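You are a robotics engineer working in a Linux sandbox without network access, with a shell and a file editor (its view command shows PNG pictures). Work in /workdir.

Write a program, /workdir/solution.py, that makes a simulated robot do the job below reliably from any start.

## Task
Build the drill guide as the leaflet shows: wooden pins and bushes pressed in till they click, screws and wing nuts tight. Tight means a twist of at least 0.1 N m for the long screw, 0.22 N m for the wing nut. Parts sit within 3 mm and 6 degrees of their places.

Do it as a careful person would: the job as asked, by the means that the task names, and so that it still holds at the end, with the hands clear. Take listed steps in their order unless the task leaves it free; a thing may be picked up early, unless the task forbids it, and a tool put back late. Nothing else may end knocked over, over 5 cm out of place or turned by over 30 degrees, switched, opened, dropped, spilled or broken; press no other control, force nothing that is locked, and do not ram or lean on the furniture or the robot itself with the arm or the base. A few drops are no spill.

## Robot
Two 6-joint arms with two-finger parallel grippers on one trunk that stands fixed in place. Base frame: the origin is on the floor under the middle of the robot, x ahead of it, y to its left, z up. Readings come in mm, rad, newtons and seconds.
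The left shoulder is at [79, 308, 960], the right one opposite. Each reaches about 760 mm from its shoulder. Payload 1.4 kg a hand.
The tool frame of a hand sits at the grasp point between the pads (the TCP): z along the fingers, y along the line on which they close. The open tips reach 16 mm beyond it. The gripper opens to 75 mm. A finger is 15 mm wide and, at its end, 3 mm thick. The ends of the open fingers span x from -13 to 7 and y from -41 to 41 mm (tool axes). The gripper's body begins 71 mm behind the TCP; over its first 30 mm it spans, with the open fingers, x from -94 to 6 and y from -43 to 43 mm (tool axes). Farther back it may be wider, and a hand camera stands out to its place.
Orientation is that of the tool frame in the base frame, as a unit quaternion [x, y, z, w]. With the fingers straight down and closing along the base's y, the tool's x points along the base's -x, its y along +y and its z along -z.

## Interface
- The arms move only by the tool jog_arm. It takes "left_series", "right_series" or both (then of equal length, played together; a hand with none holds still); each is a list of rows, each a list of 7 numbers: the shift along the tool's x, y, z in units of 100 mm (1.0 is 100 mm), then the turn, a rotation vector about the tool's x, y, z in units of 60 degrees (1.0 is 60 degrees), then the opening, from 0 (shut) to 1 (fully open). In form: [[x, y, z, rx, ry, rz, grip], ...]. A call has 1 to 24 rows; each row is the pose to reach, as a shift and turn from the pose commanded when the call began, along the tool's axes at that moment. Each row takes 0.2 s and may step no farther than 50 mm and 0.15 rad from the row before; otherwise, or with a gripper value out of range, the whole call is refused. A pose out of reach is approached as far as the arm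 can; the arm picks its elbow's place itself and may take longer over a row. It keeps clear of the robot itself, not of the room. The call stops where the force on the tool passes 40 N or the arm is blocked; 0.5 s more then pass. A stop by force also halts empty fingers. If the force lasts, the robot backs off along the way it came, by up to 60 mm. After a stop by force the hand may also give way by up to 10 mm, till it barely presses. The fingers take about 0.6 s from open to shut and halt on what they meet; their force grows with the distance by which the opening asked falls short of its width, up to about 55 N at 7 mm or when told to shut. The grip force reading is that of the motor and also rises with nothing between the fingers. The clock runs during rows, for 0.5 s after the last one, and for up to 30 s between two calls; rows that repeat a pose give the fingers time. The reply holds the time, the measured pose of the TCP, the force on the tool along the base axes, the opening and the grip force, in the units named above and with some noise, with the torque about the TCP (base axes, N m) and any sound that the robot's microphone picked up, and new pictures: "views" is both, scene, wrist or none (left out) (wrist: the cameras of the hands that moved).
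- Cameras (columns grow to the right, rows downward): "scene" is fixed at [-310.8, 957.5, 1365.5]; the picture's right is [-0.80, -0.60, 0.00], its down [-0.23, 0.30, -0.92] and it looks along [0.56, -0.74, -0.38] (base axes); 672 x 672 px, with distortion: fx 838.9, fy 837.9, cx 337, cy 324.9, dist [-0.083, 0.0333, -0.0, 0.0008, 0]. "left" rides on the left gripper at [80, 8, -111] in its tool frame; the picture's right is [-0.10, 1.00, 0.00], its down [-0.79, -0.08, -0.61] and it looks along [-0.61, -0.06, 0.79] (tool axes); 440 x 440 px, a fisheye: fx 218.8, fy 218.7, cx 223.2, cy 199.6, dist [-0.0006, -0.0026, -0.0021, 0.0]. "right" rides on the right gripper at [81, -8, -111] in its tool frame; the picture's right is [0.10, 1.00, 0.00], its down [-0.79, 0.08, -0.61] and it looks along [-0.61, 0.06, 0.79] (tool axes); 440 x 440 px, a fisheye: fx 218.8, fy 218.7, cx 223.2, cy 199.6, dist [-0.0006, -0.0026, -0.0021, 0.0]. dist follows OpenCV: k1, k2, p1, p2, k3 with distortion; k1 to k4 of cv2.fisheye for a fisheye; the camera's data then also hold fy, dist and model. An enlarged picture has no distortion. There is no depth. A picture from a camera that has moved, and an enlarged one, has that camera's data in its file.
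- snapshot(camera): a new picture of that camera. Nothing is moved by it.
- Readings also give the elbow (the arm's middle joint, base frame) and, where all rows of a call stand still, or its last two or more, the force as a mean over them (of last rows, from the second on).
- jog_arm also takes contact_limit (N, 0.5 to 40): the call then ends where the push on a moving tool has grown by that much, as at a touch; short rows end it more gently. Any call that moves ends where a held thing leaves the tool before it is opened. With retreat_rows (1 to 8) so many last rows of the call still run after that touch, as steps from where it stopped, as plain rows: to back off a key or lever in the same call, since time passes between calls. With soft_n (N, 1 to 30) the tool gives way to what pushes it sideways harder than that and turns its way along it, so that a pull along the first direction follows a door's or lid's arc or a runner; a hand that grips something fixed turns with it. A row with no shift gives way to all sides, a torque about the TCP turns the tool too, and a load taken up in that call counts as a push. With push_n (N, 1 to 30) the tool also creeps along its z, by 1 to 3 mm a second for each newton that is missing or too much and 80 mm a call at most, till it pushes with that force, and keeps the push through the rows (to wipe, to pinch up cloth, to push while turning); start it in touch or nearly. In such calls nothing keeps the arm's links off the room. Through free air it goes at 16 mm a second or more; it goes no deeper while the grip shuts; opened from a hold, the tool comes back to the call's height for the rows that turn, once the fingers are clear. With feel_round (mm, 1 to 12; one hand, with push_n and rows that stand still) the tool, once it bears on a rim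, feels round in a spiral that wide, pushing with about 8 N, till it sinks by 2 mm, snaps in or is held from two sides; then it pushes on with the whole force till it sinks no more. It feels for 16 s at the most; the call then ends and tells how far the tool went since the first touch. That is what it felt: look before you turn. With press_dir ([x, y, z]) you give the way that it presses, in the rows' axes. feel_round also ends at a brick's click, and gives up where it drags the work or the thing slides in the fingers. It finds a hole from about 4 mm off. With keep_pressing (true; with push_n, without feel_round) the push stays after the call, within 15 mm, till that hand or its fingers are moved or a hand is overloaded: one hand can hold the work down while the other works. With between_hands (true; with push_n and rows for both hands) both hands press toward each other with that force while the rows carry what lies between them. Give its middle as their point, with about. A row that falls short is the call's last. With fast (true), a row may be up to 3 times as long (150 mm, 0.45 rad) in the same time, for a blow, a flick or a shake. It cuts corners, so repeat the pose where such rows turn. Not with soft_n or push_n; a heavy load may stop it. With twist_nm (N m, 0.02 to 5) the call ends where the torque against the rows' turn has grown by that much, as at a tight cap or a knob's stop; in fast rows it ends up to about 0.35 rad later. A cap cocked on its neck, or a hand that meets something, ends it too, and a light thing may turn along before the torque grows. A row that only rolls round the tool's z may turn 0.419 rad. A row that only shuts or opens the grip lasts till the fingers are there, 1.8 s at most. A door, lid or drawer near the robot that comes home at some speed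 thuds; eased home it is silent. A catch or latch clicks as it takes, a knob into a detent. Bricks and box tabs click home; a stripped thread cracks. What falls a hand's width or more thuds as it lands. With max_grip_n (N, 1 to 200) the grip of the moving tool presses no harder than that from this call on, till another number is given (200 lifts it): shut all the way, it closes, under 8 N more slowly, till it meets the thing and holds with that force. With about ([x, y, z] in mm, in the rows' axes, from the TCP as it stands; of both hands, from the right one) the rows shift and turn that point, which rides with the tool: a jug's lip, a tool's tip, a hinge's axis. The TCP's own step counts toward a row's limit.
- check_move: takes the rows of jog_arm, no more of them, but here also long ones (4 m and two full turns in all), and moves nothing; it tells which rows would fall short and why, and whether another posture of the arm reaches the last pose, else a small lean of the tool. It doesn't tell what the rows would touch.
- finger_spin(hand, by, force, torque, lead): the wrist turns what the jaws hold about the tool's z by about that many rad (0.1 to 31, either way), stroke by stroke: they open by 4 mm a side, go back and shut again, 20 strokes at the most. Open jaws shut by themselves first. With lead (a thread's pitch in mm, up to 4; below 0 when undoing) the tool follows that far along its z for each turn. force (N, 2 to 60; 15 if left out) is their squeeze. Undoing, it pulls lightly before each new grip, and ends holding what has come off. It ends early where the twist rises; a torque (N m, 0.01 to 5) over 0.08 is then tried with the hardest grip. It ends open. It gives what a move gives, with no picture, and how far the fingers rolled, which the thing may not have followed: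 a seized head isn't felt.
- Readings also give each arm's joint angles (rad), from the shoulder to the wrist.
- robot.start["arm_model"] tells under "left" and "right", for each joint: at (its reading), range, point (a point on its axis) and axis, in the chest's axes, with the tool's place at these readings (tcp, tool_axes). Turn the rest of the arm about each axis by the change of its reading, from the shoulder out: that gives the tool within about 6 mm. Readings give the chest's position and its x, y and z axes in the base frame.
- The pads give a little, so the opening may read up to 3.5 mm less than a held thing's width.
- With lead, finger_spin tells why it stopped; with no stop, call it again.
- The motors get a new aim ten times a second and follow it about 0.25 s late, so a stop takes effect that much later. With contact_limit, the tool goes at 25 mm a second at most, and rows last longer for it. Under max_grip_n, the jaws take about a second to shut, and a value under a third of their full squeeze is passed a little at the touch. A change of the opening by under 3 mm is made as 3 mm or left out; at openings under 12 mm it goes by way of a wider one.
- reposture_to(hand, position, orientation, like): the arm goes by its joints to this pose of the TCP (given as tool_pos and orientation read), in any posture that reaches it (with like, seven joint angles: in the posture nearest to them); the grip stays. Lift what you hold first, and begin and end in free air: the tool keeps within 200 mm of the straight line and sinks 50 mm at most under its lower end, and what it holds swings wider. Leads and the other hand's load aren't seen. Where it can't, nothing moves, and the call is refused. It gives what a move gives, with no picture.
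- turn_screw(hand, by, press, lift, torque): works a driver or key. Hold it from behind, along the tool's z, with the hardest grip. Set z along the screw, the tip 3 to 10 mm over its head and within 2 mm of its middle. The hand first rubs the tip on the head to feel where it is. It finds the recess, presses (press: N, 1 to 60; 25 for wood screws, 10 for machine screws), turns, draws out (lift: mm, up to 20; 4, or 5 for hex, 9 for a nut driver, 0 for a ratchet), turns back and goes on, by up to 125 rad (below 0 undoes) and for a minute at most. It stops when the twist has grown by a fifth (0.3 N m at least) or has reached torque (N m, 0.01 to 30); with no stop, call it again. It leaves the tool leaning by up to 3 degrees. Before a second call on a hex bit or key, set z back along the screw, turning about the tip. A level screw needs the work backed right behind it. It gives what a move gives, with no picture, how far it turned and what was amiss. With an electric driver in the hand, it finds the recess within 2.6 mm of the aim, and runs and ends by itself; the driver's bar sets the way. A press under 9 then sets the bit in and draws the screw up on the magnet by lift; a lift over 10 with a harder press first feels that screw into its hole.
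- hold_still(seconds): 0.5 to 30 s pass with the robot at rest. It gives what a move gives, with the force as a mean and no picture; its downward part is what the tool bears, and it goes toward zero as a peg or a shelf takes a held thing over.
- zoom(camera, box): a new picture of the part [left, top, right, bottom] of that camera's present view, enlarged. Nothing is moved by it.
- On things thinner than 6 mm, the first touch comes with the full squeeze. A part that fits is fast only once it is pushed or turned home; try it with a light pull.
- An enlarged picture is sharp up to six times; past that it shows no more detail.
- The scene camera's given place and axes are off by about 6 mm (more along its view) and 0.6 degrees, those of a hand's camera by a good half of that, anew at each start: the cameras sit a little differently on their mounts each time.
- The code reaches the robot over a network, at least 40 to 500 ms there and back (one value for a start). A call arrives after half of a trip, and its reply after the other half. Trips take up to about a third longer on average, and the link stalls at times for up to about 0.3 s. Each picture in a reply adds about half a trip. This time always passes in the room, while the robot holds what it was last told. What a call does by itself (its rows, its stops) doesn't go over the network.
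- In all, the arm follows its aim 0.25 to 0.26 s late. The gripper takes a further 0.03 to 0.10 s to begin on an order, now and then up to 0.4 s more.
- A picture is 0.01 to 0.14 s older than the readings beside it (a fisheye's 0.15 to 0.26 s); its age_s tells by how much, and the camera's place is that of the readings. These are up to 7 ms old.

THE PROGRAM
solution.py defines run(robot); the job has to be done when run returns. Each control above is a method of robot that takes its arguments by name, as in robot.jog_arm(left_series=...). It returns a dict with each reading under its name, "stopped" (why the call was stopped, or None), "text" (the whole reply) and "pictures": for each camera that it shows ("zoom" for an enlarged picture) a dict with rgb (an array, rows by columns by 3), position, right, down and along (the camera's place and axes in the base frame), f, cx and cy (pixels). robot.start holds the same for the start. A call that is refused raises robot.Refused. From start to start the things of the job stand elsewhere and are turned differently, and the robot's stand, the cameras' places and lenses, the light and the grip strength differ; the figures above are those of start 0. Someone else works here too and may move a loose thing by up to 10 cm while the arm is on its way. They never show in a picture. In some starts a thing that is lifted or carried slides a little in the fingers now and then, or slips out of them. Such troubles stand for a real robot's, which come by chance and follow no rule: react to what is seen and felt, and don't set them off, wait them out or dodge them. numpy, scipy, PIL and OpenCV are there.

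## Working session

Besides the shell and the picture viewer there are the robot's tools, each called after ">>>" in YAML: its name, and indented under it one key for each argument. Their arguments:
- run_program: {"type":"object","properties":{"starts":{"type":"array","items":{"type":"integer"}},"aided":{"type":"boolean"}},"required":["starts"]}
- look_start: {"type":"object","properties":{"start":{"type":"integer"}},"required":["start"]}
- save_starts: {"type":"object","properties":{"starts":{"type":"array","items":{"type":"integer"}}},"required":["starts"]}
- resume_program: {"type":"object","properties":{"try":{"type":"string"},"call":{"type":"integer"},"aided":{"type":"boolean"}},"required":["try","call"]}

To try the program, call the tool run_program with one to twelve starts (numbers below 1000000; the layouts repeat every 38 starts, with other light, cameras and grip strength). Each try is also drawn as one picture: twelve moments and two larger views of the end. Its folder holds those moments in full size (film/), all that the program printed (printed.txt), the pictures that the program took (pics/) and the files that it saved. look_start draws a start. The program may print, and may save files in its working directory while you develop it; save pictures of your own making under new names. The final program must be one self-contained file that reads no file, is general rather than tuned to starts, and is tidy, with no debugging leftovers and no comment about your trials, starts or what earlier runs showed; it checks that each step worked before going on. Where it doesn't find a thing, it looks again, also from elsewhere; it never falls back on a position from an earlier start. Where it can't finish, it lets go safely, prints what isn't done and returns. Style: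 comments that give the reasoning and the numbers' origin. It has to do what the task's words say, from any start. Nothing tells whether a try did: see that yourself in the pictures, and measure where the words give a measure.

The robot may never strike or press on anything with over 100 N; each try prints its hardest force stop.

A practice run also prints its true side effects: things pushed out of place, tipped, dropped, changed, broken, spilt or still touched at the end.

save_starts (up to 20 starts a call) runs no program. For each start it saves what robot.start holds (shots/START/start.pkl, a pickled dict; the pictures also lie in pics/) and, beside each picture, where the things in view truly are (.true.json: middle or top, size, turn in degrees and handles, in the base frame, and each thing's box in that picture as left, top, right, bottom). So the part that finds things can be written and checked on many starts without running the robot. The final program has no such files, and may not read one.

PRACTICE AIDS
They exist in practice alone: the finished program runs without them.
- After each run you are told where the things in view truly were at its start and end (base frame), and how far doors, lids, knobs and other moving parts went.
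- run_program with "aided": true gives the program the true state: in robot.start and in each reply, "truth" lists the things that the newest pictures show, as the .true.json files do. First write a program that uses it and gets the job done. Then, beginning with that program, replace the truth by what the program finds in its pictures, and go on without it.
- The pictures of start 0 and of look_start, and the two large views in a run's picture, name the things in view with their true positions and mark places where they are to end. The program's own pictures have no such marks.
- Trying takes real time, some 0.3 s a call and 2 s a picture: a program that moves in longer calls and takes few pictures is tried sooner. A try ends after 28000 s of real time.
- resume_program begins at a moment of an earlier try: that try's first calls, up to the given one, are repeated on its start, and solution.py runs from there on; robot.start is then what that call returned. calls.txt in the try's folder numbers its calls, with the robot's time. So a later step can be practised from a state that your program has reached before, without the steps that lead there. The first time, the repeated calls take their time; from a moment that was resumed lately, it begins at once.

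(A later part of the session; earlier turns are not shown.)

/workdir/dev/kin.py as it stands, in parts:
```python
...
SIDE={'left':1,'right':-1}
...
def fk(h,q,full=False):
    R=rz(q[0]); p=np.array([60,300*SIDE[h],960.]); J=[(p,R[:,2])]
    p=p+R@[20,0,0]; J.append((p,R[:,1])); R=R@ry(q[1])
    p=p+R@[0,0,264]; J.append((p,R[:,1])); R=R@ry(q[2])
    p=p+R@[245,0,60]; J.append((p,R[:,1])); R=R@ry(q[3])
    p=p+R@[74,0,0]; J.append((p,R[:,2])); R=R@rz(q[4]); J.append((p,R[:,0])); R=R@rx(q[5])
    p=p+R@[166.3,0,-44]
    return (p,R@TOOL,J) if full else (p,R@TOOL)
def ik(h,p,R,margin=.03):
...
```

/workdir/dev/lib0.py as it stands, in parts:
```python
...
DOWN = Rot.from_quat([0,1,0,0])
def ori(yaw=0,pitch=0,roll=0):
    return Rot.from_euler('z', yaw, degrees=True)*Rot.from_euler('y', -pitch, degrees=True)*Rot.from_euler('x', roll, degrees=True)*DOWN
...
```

View /workdir/pics/m2.png

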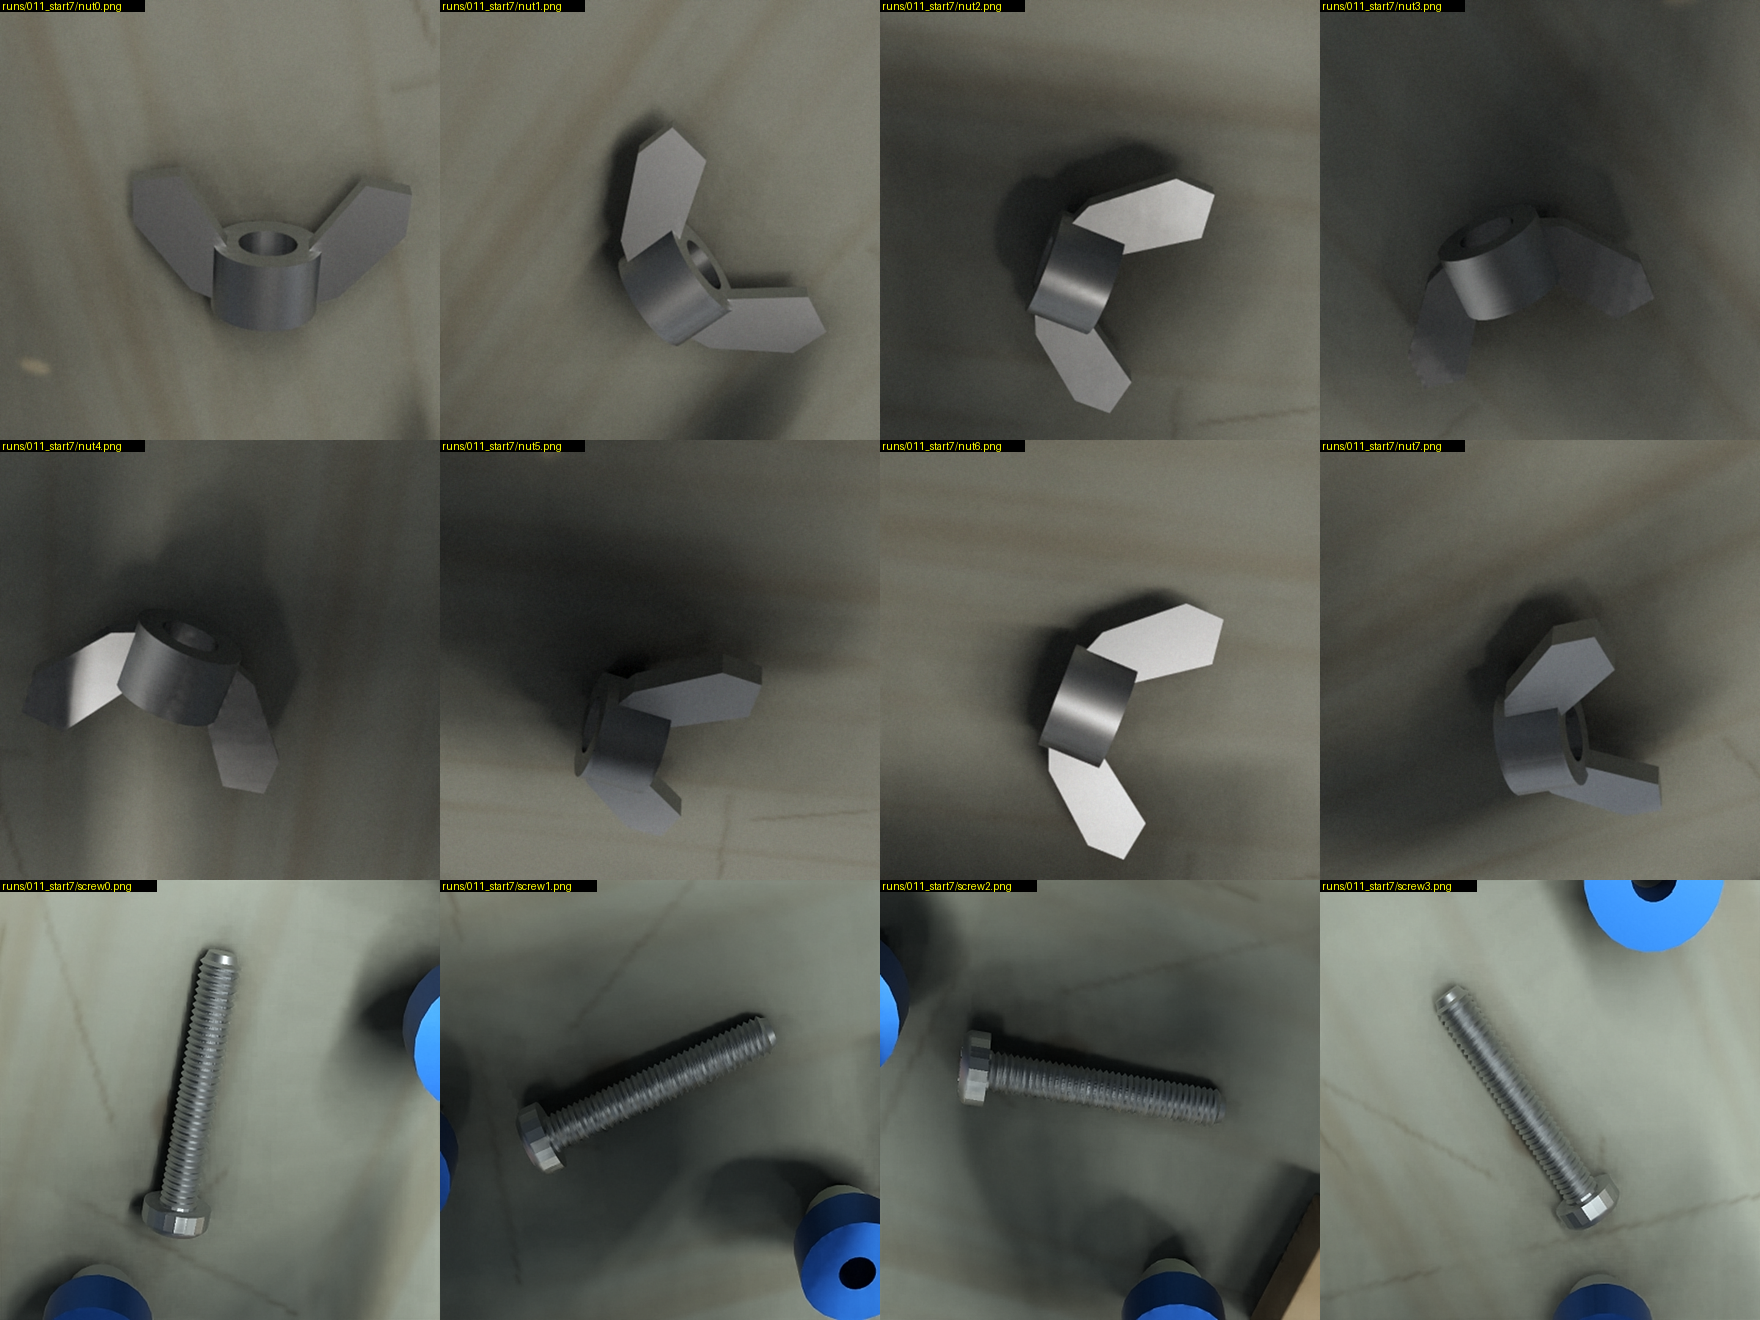

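```bash
cd /workdir; ls; ls dev runs; cat dev/lib0.py; cat dev/kin.py; cat solution.py
```

```text
dev
montage.py
pics
runs
shots
solution.py
start0
dev:
__pycache__
cal1.py
cal2.py
kin.py
kin0.py
kin1.py
lib0.py
meas1.py
ortho1.py

runs:
002_start1
003_start0
004_start0
005_start0
006_start2
006_start8
007_start1
008_start0
009_start0
009_start1
009_start10
010_start1
011_start7
import numpy as np, pickle, os
from scipy.spatial.transform import Rotation as Rot
from PIL import Image
DOWN = Rot.from_quat([0,1,0,0])
def ori(yaw=0,pitch=0,roll=0):
    return Rot.from_euler('z', yaw, degrees=True)*Rot.from_euler('y', -pitch, degrees=True)*Rot.from_euler('x', roll, degrees=True)*DOWN
def project(cam, P):
    P=np.atleast_2d(P)-cam['position']
    x=P@cam['right']; y=P@cam['down']; z=P@cam['along']
    if cam.get('model')=='fisheye':
        r=np.hypot(x,y); t=np.arctan2(r,z); k=cam['dist']
        td=t*(1+k[0]*t**2+k[1]*t**4+k[2]*t**6+k[3]*t**8)
        s=td/np.maximum(r,1e-9)
        return np.c_[cam['cx']+cam['f']*x*s, cam['cy']+cam['fy']*y*s]
    x=x/z;y=y/z
    if 'dist' in cam:
        k=cam['dist']; r2=x*x+y*y; s=1+k[0]*r2+k[1]*r2**2
        x,y=x*s+2*k[2]*x*y+k[3]*(r2+2*x*x), y*s+k[2]*(r2+2*y*y)+2*k[3]*x*y
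    return np.c_[cam['cx']+cam['f']*x, cam['cy']+cam.get('fy',cam['f'])*y]
class Bot:
    def __init__(s, robot):
        s.r=robot; s.last=robot.start; s.grip={h:min(1,robot.start[h+'_gripper_width']/75) for h in('left','right')}; s.n=0
    def pose(s,h):
        return np.array(s.last[h+'_tool_pos']), Rot.from_quat(s.last[h+'_orientation'])
    def jog(s,h,dp=(0,0,0),dR=None,grip=None,n=None,step=30,**kw):
        p,R=s.pose(h); dR=dR or Rot.identity()
        t=R.inv().apply(dp); rv=R.inv().apply(dR.as_rotvec())
        if grip is not None: s.grip[h]=grip
        n=n or int(max(1,np.ceil(np.linalg.norm(t)/step),np.ceil(np.linalg.norm(rv)/.12)))
        rows=[[*map(float,t*(i+1)/n/100),*map(float,rv*(i+1)/n/np.radians(60)),float(s.grip[h])] for i in range(n)]
        s.last=s.r.jog_arm(**{h+'_series':rows},**kw)
        return s.last
    def go(s,h,p,R=None,**kw):
        p0,R0=s.pose(h)
        return s.jog(h,np.array(p)-p0,None if R is None else R*R0.inv(),**kw)
    def snap(s,h,name=None):
        r=s.r.snapshot(camera=h); s.keep(r,h,name); return r['pictures'][h]
    def zoom(s,h,box,name=None):
        r=s.r.zoom(camera=h,box=[float(b) for b in box]); s.keep(r,'zoom',name); return r['pictures']['zoom']
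    def keep(s,r,h,name):
        if name:
            Image.fromarray(r['pictures'][h]['rgb']).save(name+'.png')
            pickle.dump(dict(pic=r['pictures'][h],read={k:v for k,v in s.last.items() if k not in('pictures','text')},truth=r.get('truth')),open(name+'.pkl','wb'))
import numpy as np
from scipy.spatial.transform import Rotation as Rot
def rx(a): c,s=np.cos(a),np.sin(a); return np.array([[1,0,0],[0,c,-s],[0,s,c]])
def ry(a): c,s=np.cos(a),np.sin(a); return np.array([[c,0,s],[0,1,0],[-s,0,c]])
def rz(a): c,s=np.cos(a),np.sin(a); return np.array([[c,-s,0],[s,c,0],[0,0,1]])
SIDE={'left':1,'right':-1}
TOOL=np.array([[0,0,1.],[0,1,0],[-1,0,0]])
def canon(h,j): s=SIDE[h]; return np.array([-s*j[0],j[1],j[3]-np.pi/2,j[4],s*(j[5]-np.pi/2),-s*j[6]])
def fk(h,q,full=False):
    R=rz(q[0]); p=np.array([60,300*SIDE[h],960.]); J=[(p,R[:,2])]
    p=p+R@[20,0,0]; J.append((p,R[:,1])); R=R@ry(q[1])
    p=p+R@[0,0,264]; J.append((p,R[:,1])); R=R@ry(q[2])
    p=p+R@[245,0,60]; J.append((p,R[:,1])); R=R@ry(q[3])
    p=p+R@[74,0,0]; J.append((p,R[:,2])); R=R@rz(q[4]); J.append((p,R[:,0])); R=R@rx(q[5])
    p=p+R@[166.3,0,-44]
    return (p,R@TOOL,J) if full else (p,R@TOOL)
def ik(h,p,R,margin=.03):
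    C=p-166.3*R[:,2]-44*R[:,0]-[60,300*SIDE[h],960]
    a=np.arctan2(C[1],C[0]); M=rz(-a)@R@TOOL.T
    w=np.arcsin(np.clip(M[1,0],-1,1)); pit=np.arctan2(-M[2,0],M[0,0])
    N=rz(-w)@ry(-pit)@M; roll=np.arctan2(N[2,1],N[1,1])
    u=np.hypot(C[0],C[1])-20-74*np.cos(pit); v=C[2]+74*np.sin(pit)
    L1,L2=264,np.hypot(245,60); c=(u*u+v*v-L1*L1-L2*L2)/(2*L1*L2)
    if abs(c)>1: return None
    b=np.arccos(c); q1=np.arctan2(u,v)-np.arctan2(L2*np.sin(b),L1+L2*c); q2=b-np.arctan2(245,60)
    q=np.array([a,q1,q2,pit-q1-q2,w,roll])
    lo=np.array([-2.5,-1.536,-1.536,-1.536,-1.536,-2.059]); hi=np.array([2.5,2.059,1.483,1.536,1.536,2.059])
    return q if np.all(q>lo+margin) and np.all(q<hi-margin) else None
import sys,time; sys.path.insert(0,'/workdir/dev')
from lib0 import *
from kin import *
def run(robot):
    b=Bot(robot); cam=robot.start['pictures']['scene']
    def hz(h,P,r,name):
        c=b.snap(h,name+'w'); u=np.clip(project(c,np.array(P))[0],r,439-r); b.zoom(h,[u[0]-r,u[1]-r,u[0]+r,u[1]+r],name)
    b.go('right',[380,-400,900],ori()); k=0
    for c in ([395,-432,750],):
        for yaw,pit in ((-110,0),(-60,0),(0,0),(45,0),(90,0),(0,25),(0,-20),(-40,25)):
            R=ori(yaw,pit); p=np.array(c)-R.apply([15,0,42]); b.go('right',p+[0,0,20],R); b.go('right',p,R); b.go('right',p,R); hz('right',c,40,f'nut{k}'); k+=1
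    b.go('right',[380,-400,950],ori())
    c=[385,56,746]
    for k,yaw in enumerate((-65,-10,25,-110)):
        R=ori(yaw); p=np.array(c)-R.apply([15,0,50]); b.go('left',p+[0,0,50],R); b.go('left',p,R); hz('left',c,40,f'screw{k}')
```

View /workdir/start0/pics/000_scene.png

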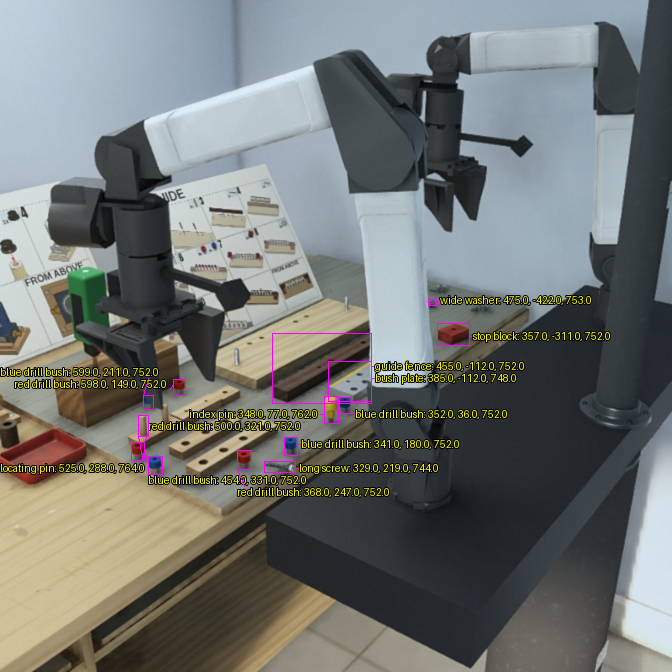

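```bash
cd /workdir; cat dev/cal1.py; cat dev/cal2.py; cat dev/ortho1.py; ls runs/009_start0 | head -20; ls pics | head; ls shots/0 shots/0/pics; cat montage.py
```

```text
import pickle,glob,cv2,sys
from lib0 import *
from kin import *
from scipy.optimize import least_squares
from scipy.ndimage import map_coordinates
np.set_printoptions(precision=2,suppress=True,linewidth=170)
H=[(372,-112+32*i,754,12.2) for i in range(-3,4)]+[(395,-112+s*48,754,10.6) for s in(-1,1)]+[(395,-112+s*80,754,6.8) for s in(-1,1)]+[(396,-112,754,8.6)]
H+=[(455,-112+s*48,762,10.6) for s in(-1,1)]+[(455,-112+s*80,762,6.6) for s in(-1,1)]
H+=[(610,-112+s*48,763,10.) for s in(-1,1)]+[(610,-112+s*80,763,6) for s in(-1,1)]
H+=[(405,168+40*i,756,13) for i in range(4)]+[(460,188+40*i,756,13) for i in range(3)]+[(525,162,758,6),(525,204,758,6)]
H=np.array(H,float)
def blobs(rgb):
    g=np.log(rgb.max(2).astype(np.float32)+15); best=0
    for s in (1.2,1.8,2.6,3.6):
        L=cv2.GaussianBlur(g,(0,0),s); xx=cv2.Sobel(L,-1,2,0,ksize=3)/4; yy=cv2.Sobel(L,-1,0,2,ksize=3)/4; xy=cv2.Sobel(L,-1,1,1,ksize=3)/4
        best=np.maximum(best,s*s*((xx+yy)/2-np.sqrt(((xx-yy)/2)**2+xy**2)))
    m=(best==cv2.dilate(best,np.ones((5,5))))&(best>.06); y,x=np.nonzero(m); return np.c_[x,y].astype(float)
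def adj(c,x,piv):
    c=dict(c); R=Rot.from_rotvec(x[3:]); c['position']=R.apply(c['position']-piv)+piv+x[:3]
    for k in('right','down','along'): c[k]=R.apply(c[k])
    return c
def solve(d,o):
    c=d['pic']; h=d['h']; piv=np.array(d['read'][h+'_tool_pos']); P=H[:,:3]+o; B=blobs(c['rgb'])
    def vis(u): return (u[:,0]>8)&(u[:,0]<432)&(u[:,1]>5)&((u[:,1]<175)|((abs(u[:,0]-220)>145)&(u[:,1]<300)))
    u=project(c,P); v=vis(u)
    if v.sum()<6: return
    hyp=[]
    for i in np.nonzero(v)[0]:
        for b in B[np.linalg.norm(B-u[i],axis=1)<30]:
            s=b-u[i]; e=np.linalg.norm((u[v]+s)[:,None]-B,axis=2).min(1); hyp.append((np.exp(-e**2/18).sum(),tuple(s)))
    best=None
    for _,s in sorted(hyp)[::-1][:6]:
        x=np.zeros(6); uu=u+s
        for tol in(6,5,4,3,2):
            D=np.linalg.norm(uu[:,None]-B,axis=2); j=D.argmin(1); ok=(D.min(1)<tol)&vis(uu)
            if ok.sum()<3: break
            x=least_squares(lambda x:np.r_[(project(adj(c,x,piv),P[ok])-B[j[ok]]).ravel(),x[:3]/8,x[3:]/.08],x).x; uu=project(adj(c,x,piv),P)
        if best is None or ok.sum()>best[0]: best=(ok.sum(),x,ok)
    n,x,ok=best
    if n<8: return
    a=np.arange(16)*np.pi/8; rim=np.concatenate([p+np.c_[np.cos(a),np.sin(a),0*a]*D/2 for p,D in zip(P[ok],H[ok,3])]); T=np.tile(np.c_[-np.sin(a),np.cos(a),0*a],(ok.sum(),1)); cen=np.repeat(P[ok],16,0)
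    g=cv2.GaussianBlur(c['rgb'].astype(np.float32).mean(2),(0,0),.5)
    for it in range(3):
        cc=adj(c,x,piv); u=project(cc,rim); t=project(cc,rim+.1*T)-u; nrm=np.c_[t[:,1],-t[:,0]]; nrm/=np.linalg.norm(nrm,axis=1)[:,None]; nrm*=np.sign(((u-project(cc,cen))*nrm).sum(1))[:,None]
        s=np.arange(-2.5,2.6,.25); S=u[:,None]+s[None,:,None]*nrm[:,None]; pr=map_coordinates(g,[S[...,1],S[...,0]],order=3,mode='nearest'); gr=np.maximum(np.diff(pr,axis=1),0)**3+1e-9
        off=(gr*(s[1:]+s[:-1])/2).sum(1)/gr.sum(1); tgt=u+off[:,None]*nrm
        r=least_squares(lambda x:np.r_[((project(adj(c,x[:6],piv),rim)-tgt)*nrm).sum(1)+x[6],x[:3]/40,x[3:6]/.4],np.r_[x,0],loss='soft_l1',f_scale=.3); x=r.x[:6]
    cov=np.linalg.inv(r.jac.T@r.jac)[:6,:6]*.3**2*4
    return x,n,np.std(r.fun),cov
if __name__=='__main__':
  for run in sys.argv[1:]:
    o,_=pickle.load(open(run+'/o.pk','rb')); out=[]
    for f in sorted(glob.glob(run+'/*.pkl')):
        d=pickle.load(open(f,'rb')); d['h']=h='left' if 'left' in f else 'right'; r=solve(d,o)
        if r is None: continue
        q=canon(h,d['read'][h+'_joint angles']); c=adj(d['pic'],r[0],np.array(d['read'][h+'_tool_pos'])); del c['rgb']; del d['pic']['rgb']
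        out.append((h,q,d['pic'],c,r[3],d['read']))
        if len(sys.argv)==2: print(f[-11:],r[0][:3],np.degrees(r[0][3:]),r[1],round(r[2],2),np.sqrt(np.diag(r[3]))*[1,1,1,57,57,57],q)
    pickle.dump(out,open(run+'/poses.pk','wb'))
import pickle,sys
from kin import *
from scipy.optimize import least_squares
np.set_printoptions(precision=2,suppress=True,linewidth=170)
def Rc(c): return np.c_[c['right'],c['down'],c['along']]
def grav(h,q):
    p,R,J=fk(h,q,True)
    M=[(1.4,(J[1][0]+J[2][0])/2,1),(1.0,(J[2][0]+J[3][0])/2,2),(.45,(J[3][0]+J[4][0])/2,3),(.4,J[4][0]+R[:,2]*20,4),(.7,p-R[:,2]*90-R[:,0]*44,5)]
    return np.array([sum(np.cross((c-J[j][0])/1000,[0,0,-9.81*m])@J[j][1] for m,c,k in M if k>=j) for j in range(6)])
for run in sys.argv[1:]:
  D=pickle.load(open(run+'/poses.pk','rb'))
  for h in('left','right'):
    E=[d for d in D if d[0]==h]
    ms=[]
    for _,q,c0,c,cov,rd in E:
        p,R=fk(h,q); ms.append(np.r_[R.T@(c0['position']-p),Rot.from_matrix(R.T@Rc(c0)).as_rotvec()])
    m=np.mean(ms,0); print(run,h,len(E),m*[1,1,1,57.3,57.3,57.3],np.std(ms,0)*[1,1,1,57,57,57])
    G=[grav(h,e[1]) for e in E]
    def res(x,raw=False):
        out=[]
        for (_,q,c0,c,cov,rd),g in zip(E,G):
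            p0,R0=fk(h,q); t=R0.T@(c0['position']-p0); Rm=R0.T@Rc(c0)
            p,R=fk(h,q+x[:6]+x[12:18]*g+x[21:27]*(q-[0,.6,-.1,1,0,0])); pc=p+R@(t+x[6:9])+x[18:21]; Rr=R@Rot.from_rotvec(x[9:12]).as_matrix()@Rm
            dR=Rot.from_matrix(Rc(c)@Rr.T); piv=np.array(rd[h+'_tool_pos'])
            e=np.r_[c['position']-(dR.apply(pc-piv)+piv),dR.as_rotvec()]
            out.append(e if raw else np.linalg.solve(np.linalg.cholesky(cov+np.diag([.2,.2,.2,.001,.001,.001])**2),e))
        return np.array(out)
    for name,pr in [('off',[.05]*6+[3]*3+[.006]*3+[1e-6]*6+[1e-4]*3+[1e-6]*6),('flex',[.05]*6+[3]*3+[.006]*3+[.01]*6+[1e-4]*3+[1e-6]*6),('flex+base',[.05]*6+[3]*3+[.006]*3+[.01]*6+[3]*3+[1e-6]*6),('all',[.05]*6+[3]*3+[.006]*3+[.01]*6+[3]*3+[.02]*6)]:
        pr=np.array(pr); r=least_squares(lambda y:np.r_[res(y*pr).ravel(),y],np.zeros(len(pr)),loss='soft_l1'); x=r.x*pr
        e=res(x,True); print('  ',name,'cost %.0f'%r.cost,'mad',1.48*np.median(abs(e),0)*[1,1,1,57,57,57],'off',x[:6]*57.3,'cam',x[6:12]*[1,1,1,57,57,57]); 
        if name!='off': print('         flex',x[12:18]*57.3,x[18:21],x[21:27]*100)
import pickle,glob,cv2,sys,json
from lib0 import *
def ortho(c,o,z,x0=280,x1=900,y0=-700,y1=560,s=1.):
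    X,Y=np.meshgrid(np.arange(x1,x0,-s),np.arange(y1,y0,-s),indexing='ij'); P=np.c_[X.ravel(),Y.ravel(),np.full(X.size,z)]+o
    u=project(c,P).astype(np.float32).reshape(*X.shape,2); im=cv2.remap(c['rgb'],u[...,0],u[...,1],cv2.INTER_CUBIC)
    for x in range(300,x1,50): cv2.line(im,(0,int((x1-x)/s)),(8,int((x1-x)/s)),(255,255,0)); cv2.putText(im,str(x),(10,int((x1-x)/s)+4),0,.35,(255,255,0))
    for y in range(y0,y1,50): cv2.line(im,(int((y1-y)/s),0),(int((y1-y)/s),8),(255,255,0)); cv2.putText(im,str(y),(int((y1-y)/s)-12,20),0,.35,(255,255,0))
    return im
if __name__=='__main__':
    ims=[]
    for s in range(20):
        st=pickle.load(open(f'/workdir/shots/{s}/start.pkl','rb')); c=st['pictures']['scene']
        T=[t for k in('scene','left','right') for t in json.load(open(f'/workdir/shots/{s}/pics/000_{k}.true.json'))['things']]
        w=[t for t in T if t['name']=='wide washer']; o=np.array([w[0]['centre'][0]-475, min(t['centre'][1] for t in w)+422,0])
        print(s,o[:2],c['position'].round(),''.join(t['name'][0] for t in json.load(open(f'/workdir/shots/{s}/pics/000_right.true.json'))['things'] if 'drill' in t['name']))
        if c['position'][2]>1700 and len(ims)<6: im=ortho(c,o,742,s=1.3); cv2.putText(im,str(s),(60,60),0,1,(255,0,255),2); ims.append(im)
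    Image.fromarray(np.vstack([np.hstack(ims[i:i+2]) for i in (0,2,4)])).save('/workdir/pics/m1.png')
calls.txt
film
film.png
left00.pkl
left00.png
left01.pkl
left01.png
left02.pkl
left02.png
left03.pkl
left03.png
left04.pkl
left04.png
left05.pkl
left05.png
left06.pkl
left06.png
left07.pkl
left07.png
left08.pkl
leaf.png
m1.png
m2.png
shots/0:
pics
start.pkl

shots/0/pics:
000_left.json
000_left.png
000_left.true.json
000_right.json
000_right.png
000_right.true.json
000_scene.json
000_scene.png
000_scene.true.json
import sys
from PIL import Image, ImageDraw
def montage(files, cols, out, size=None, label=True):
    ims=[Image.open(f).convert('RGB') for f in files]
    if size: ims=[i.resize((size,int(size*i.height/i.width)),Image.LANCZOS) for i in ims]
    w=max(i.width for i in ims); h=max(i.height for i in ims)
    M=Image.new('RGB',(w*cols,h*((len(ims)+cols-1)//cols)))
    for k,i in enumerate(ims):
        M.paste(i,((k%cols)*w,(k//cols)*h))
        if label:
            d=ImageDraw.Draw(M); t='/'.join(files[k].split('/')[-3:])[-40:]
            d.rectangle([(k%cols)*w,(k//cols)*h,(k%cols)*w+6*len(t),(k//cols)*h+11],fill=(0,0,0)); d.text(((k%cols)*w+2,(k//cols)*h),t,fill=(255,255,0))
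    M.save(out)
if __name__=='__main__':
    out=sys.argv[1]; cols=int(sys.argv[2]); size=int(sys.argv[3])
    montage(sys.argv[4:],cols,out,size or None)
```

```bash
cd /workdir; python montage.py /tmp/m.png 3 0 runs/009_start0/left0[0-2].png runs/009_start0/right0[0-2].png
```

```text
(no output)
```

View /tmp/m.png

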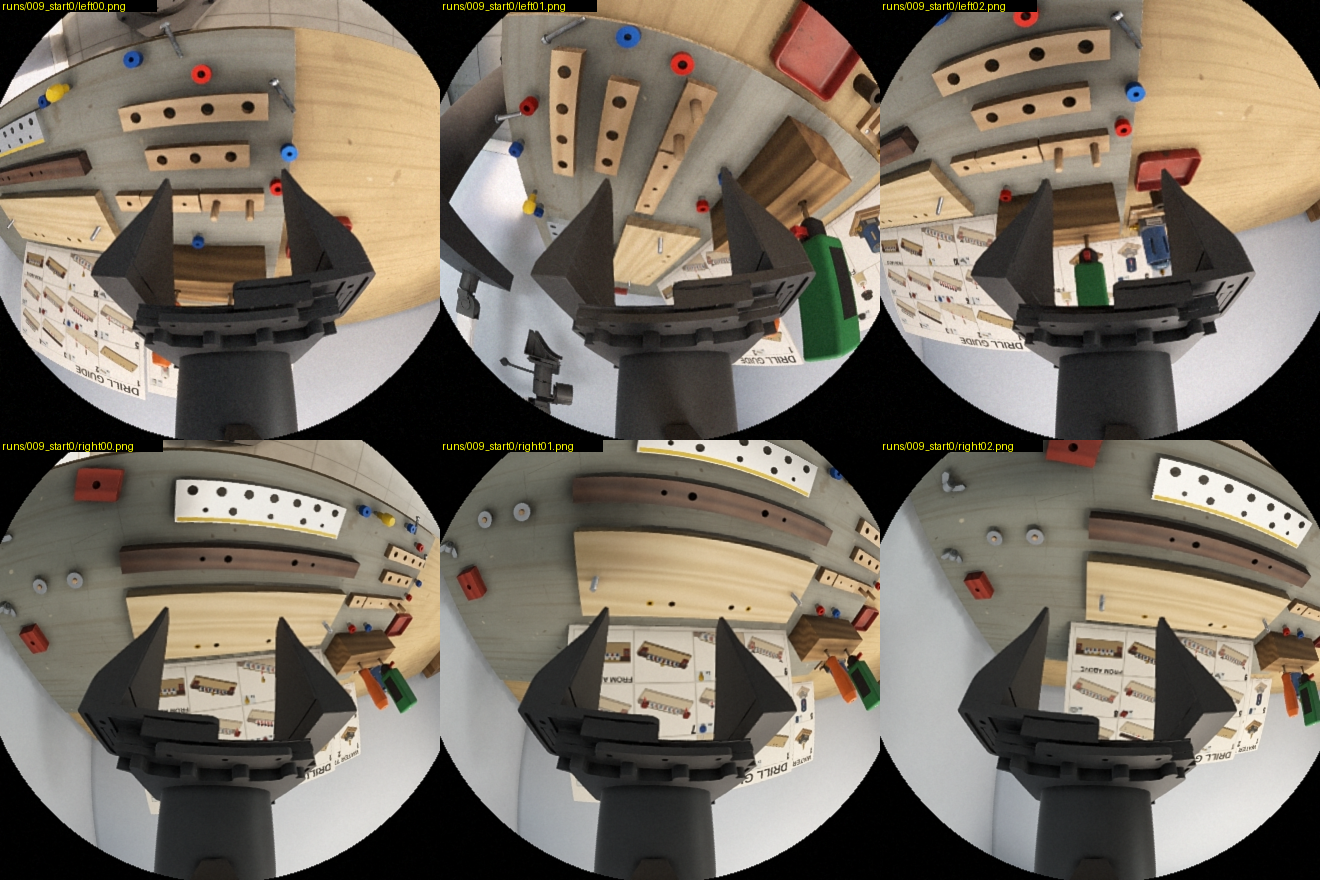

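View /workdir/pics/m1.png

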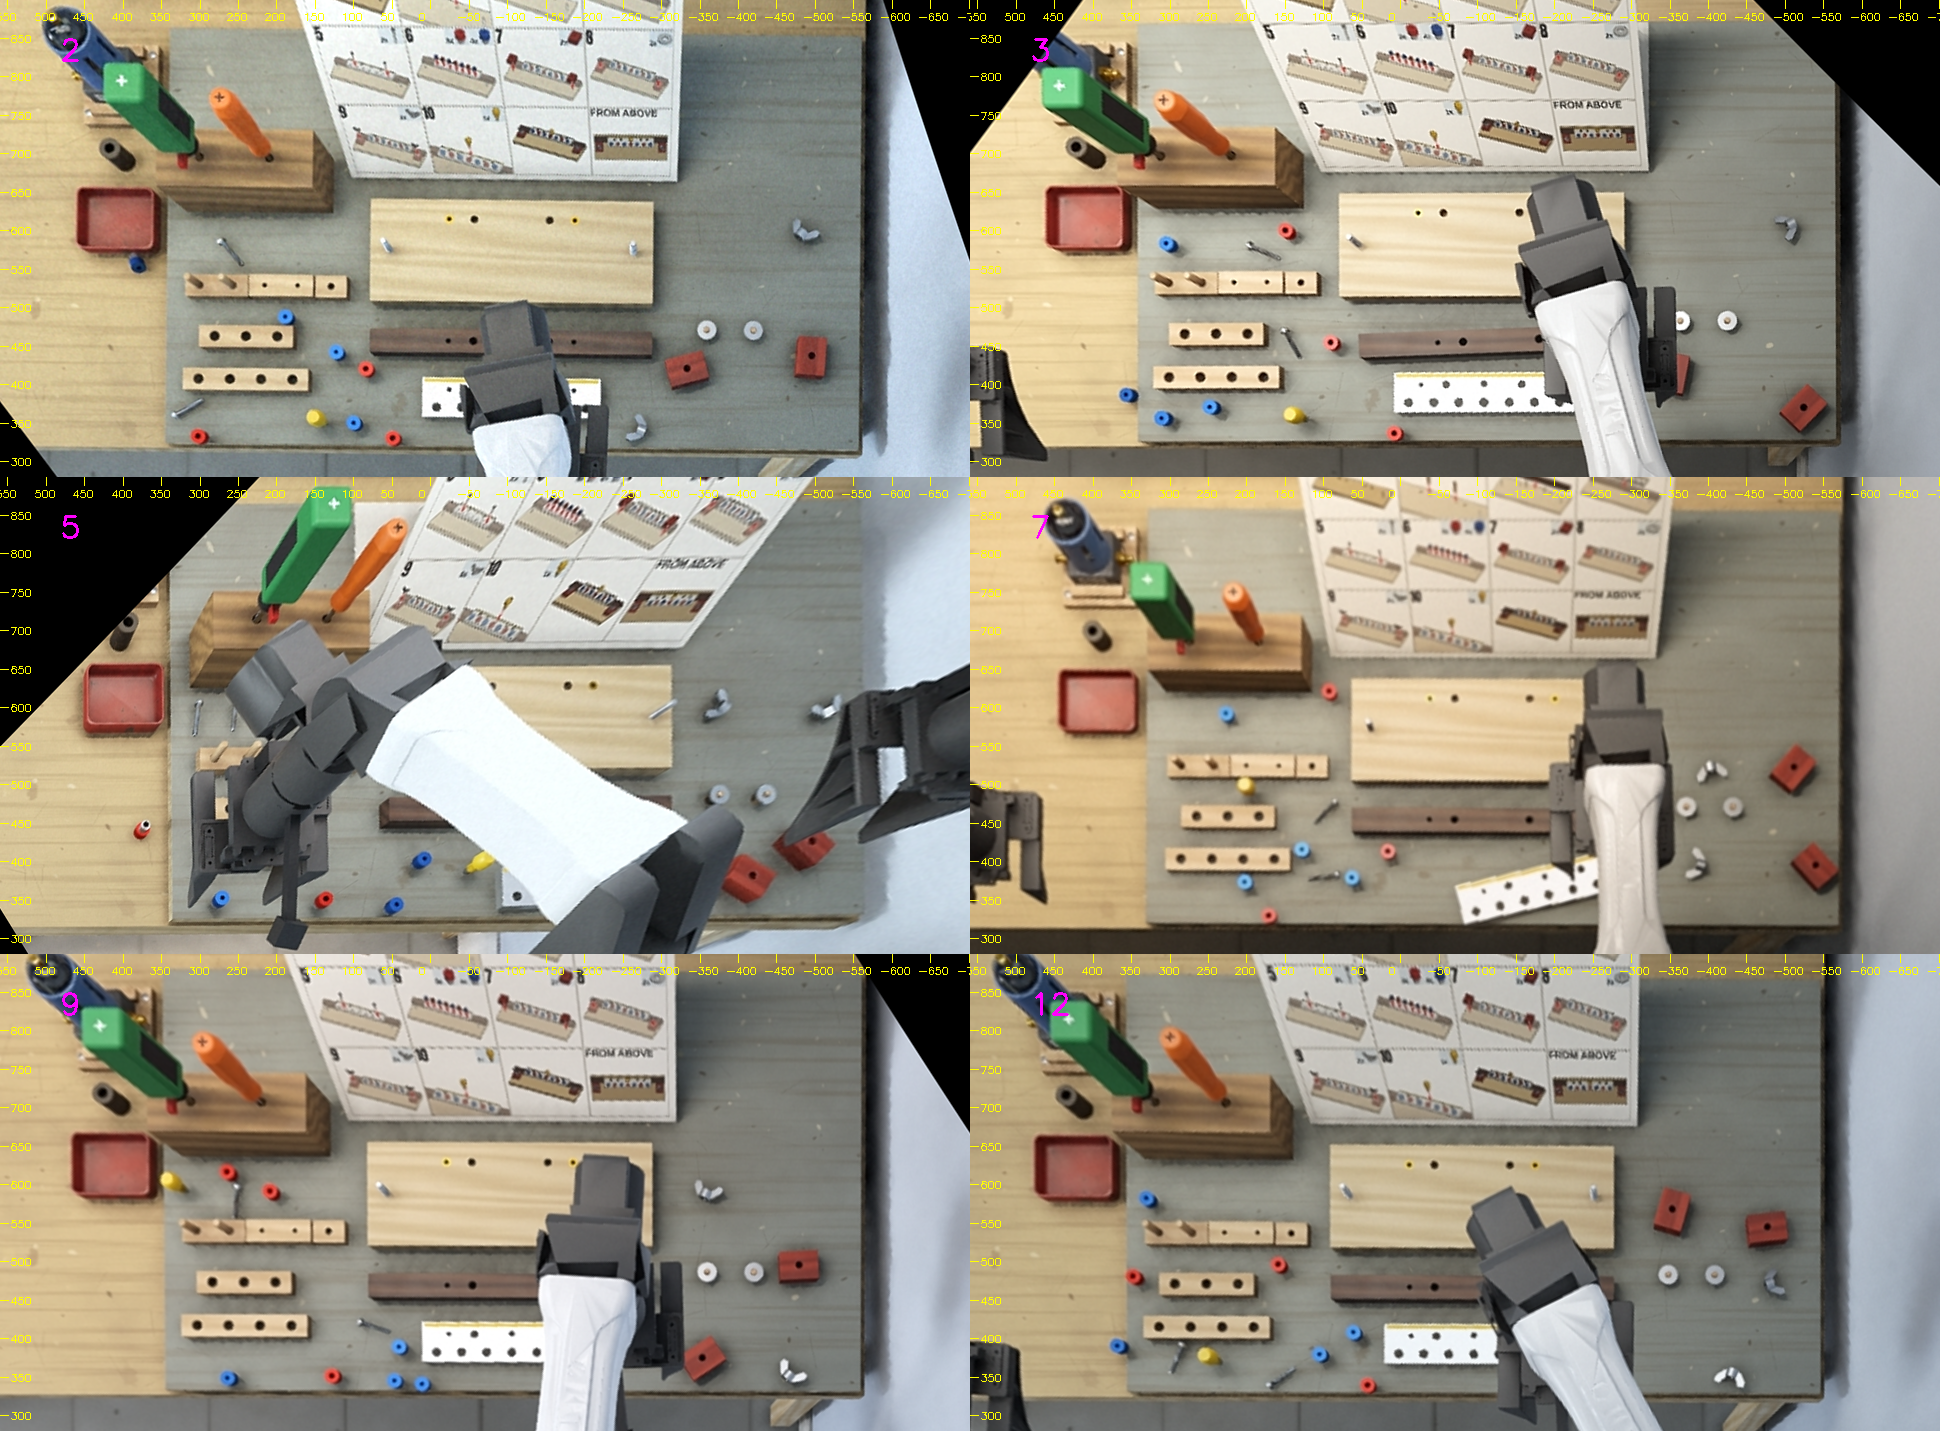

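```bash
cd /workdir; cat > solution.py <<'EOF'
import sys,time; sys.path.insert(0,'/workdir/dev')
from lib0 import *
from kin import *
def run(robot):
    rng=np.random.default_rng(1); log=[]
    for h in ('left','right'):
        last=robot.start if not log else log[-1]['r']
        p=np.array(robot.start[h+'_tool_pos']); R=DOWN
        log.append(dict(h=h,p=p,R=R.as_matrix(),r={k:v for k,v in last.items() if k not in('pictures','text','arm_model')},kind='start'))
        def go(p1,R1,kind,n=None,pad=0):
            nonlocal p,R
            t=R.inv().apply(p1-p); rv=(R.inv()*R1).as_rotvec()
            n=n or int(max(1,np.ceil(np.linalg.norm(t)/25),np.ceil(np.linalg.norm(rv)/.12)))
            rows=[[*map(float,t*(i+1)/n/100),*map(float,rv*(i+1)/n/np.radians(60)),1.] for i in range(n)]; rows+=[rows[-1]]*pad
            r=robot.jog_arm(**{h+'_series':rows}); p,R=p1,R1
            log.append(dict(h=h,p=p,R=R.as_matrix(),r={k:v for k,v in r.items() if k not in('pictures','text')},kind=kind,n=n))
        s=SIDE[h]
        for c,Rc in (([400,200*s,930],ori(0,0)),([480,100*s,900],ori(-25*s,15))):
            go(np.array(c,float),Rc,'big')
            go(p,R,'still',n=3)
            for k in range(20): go(np.array(c)+rng.normal(0,12,3),Rot.from_rotvec(rng.normal(0,.06,3))*Rc,'rand')
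            q=ik(h,p,R.as_matrix())
            for j in range(6):
                for d in [1]*8+[-1]*8:
                    q[j]+=d*np.radians(.25 if j<3 else .5); p1,R1=fk(h,q); go(p1,Rot.from_matrix(R1),f'j{j}')
    pickle.dump(log,open('log.pk','wb'))
EOF
```

```text
(no output)
```

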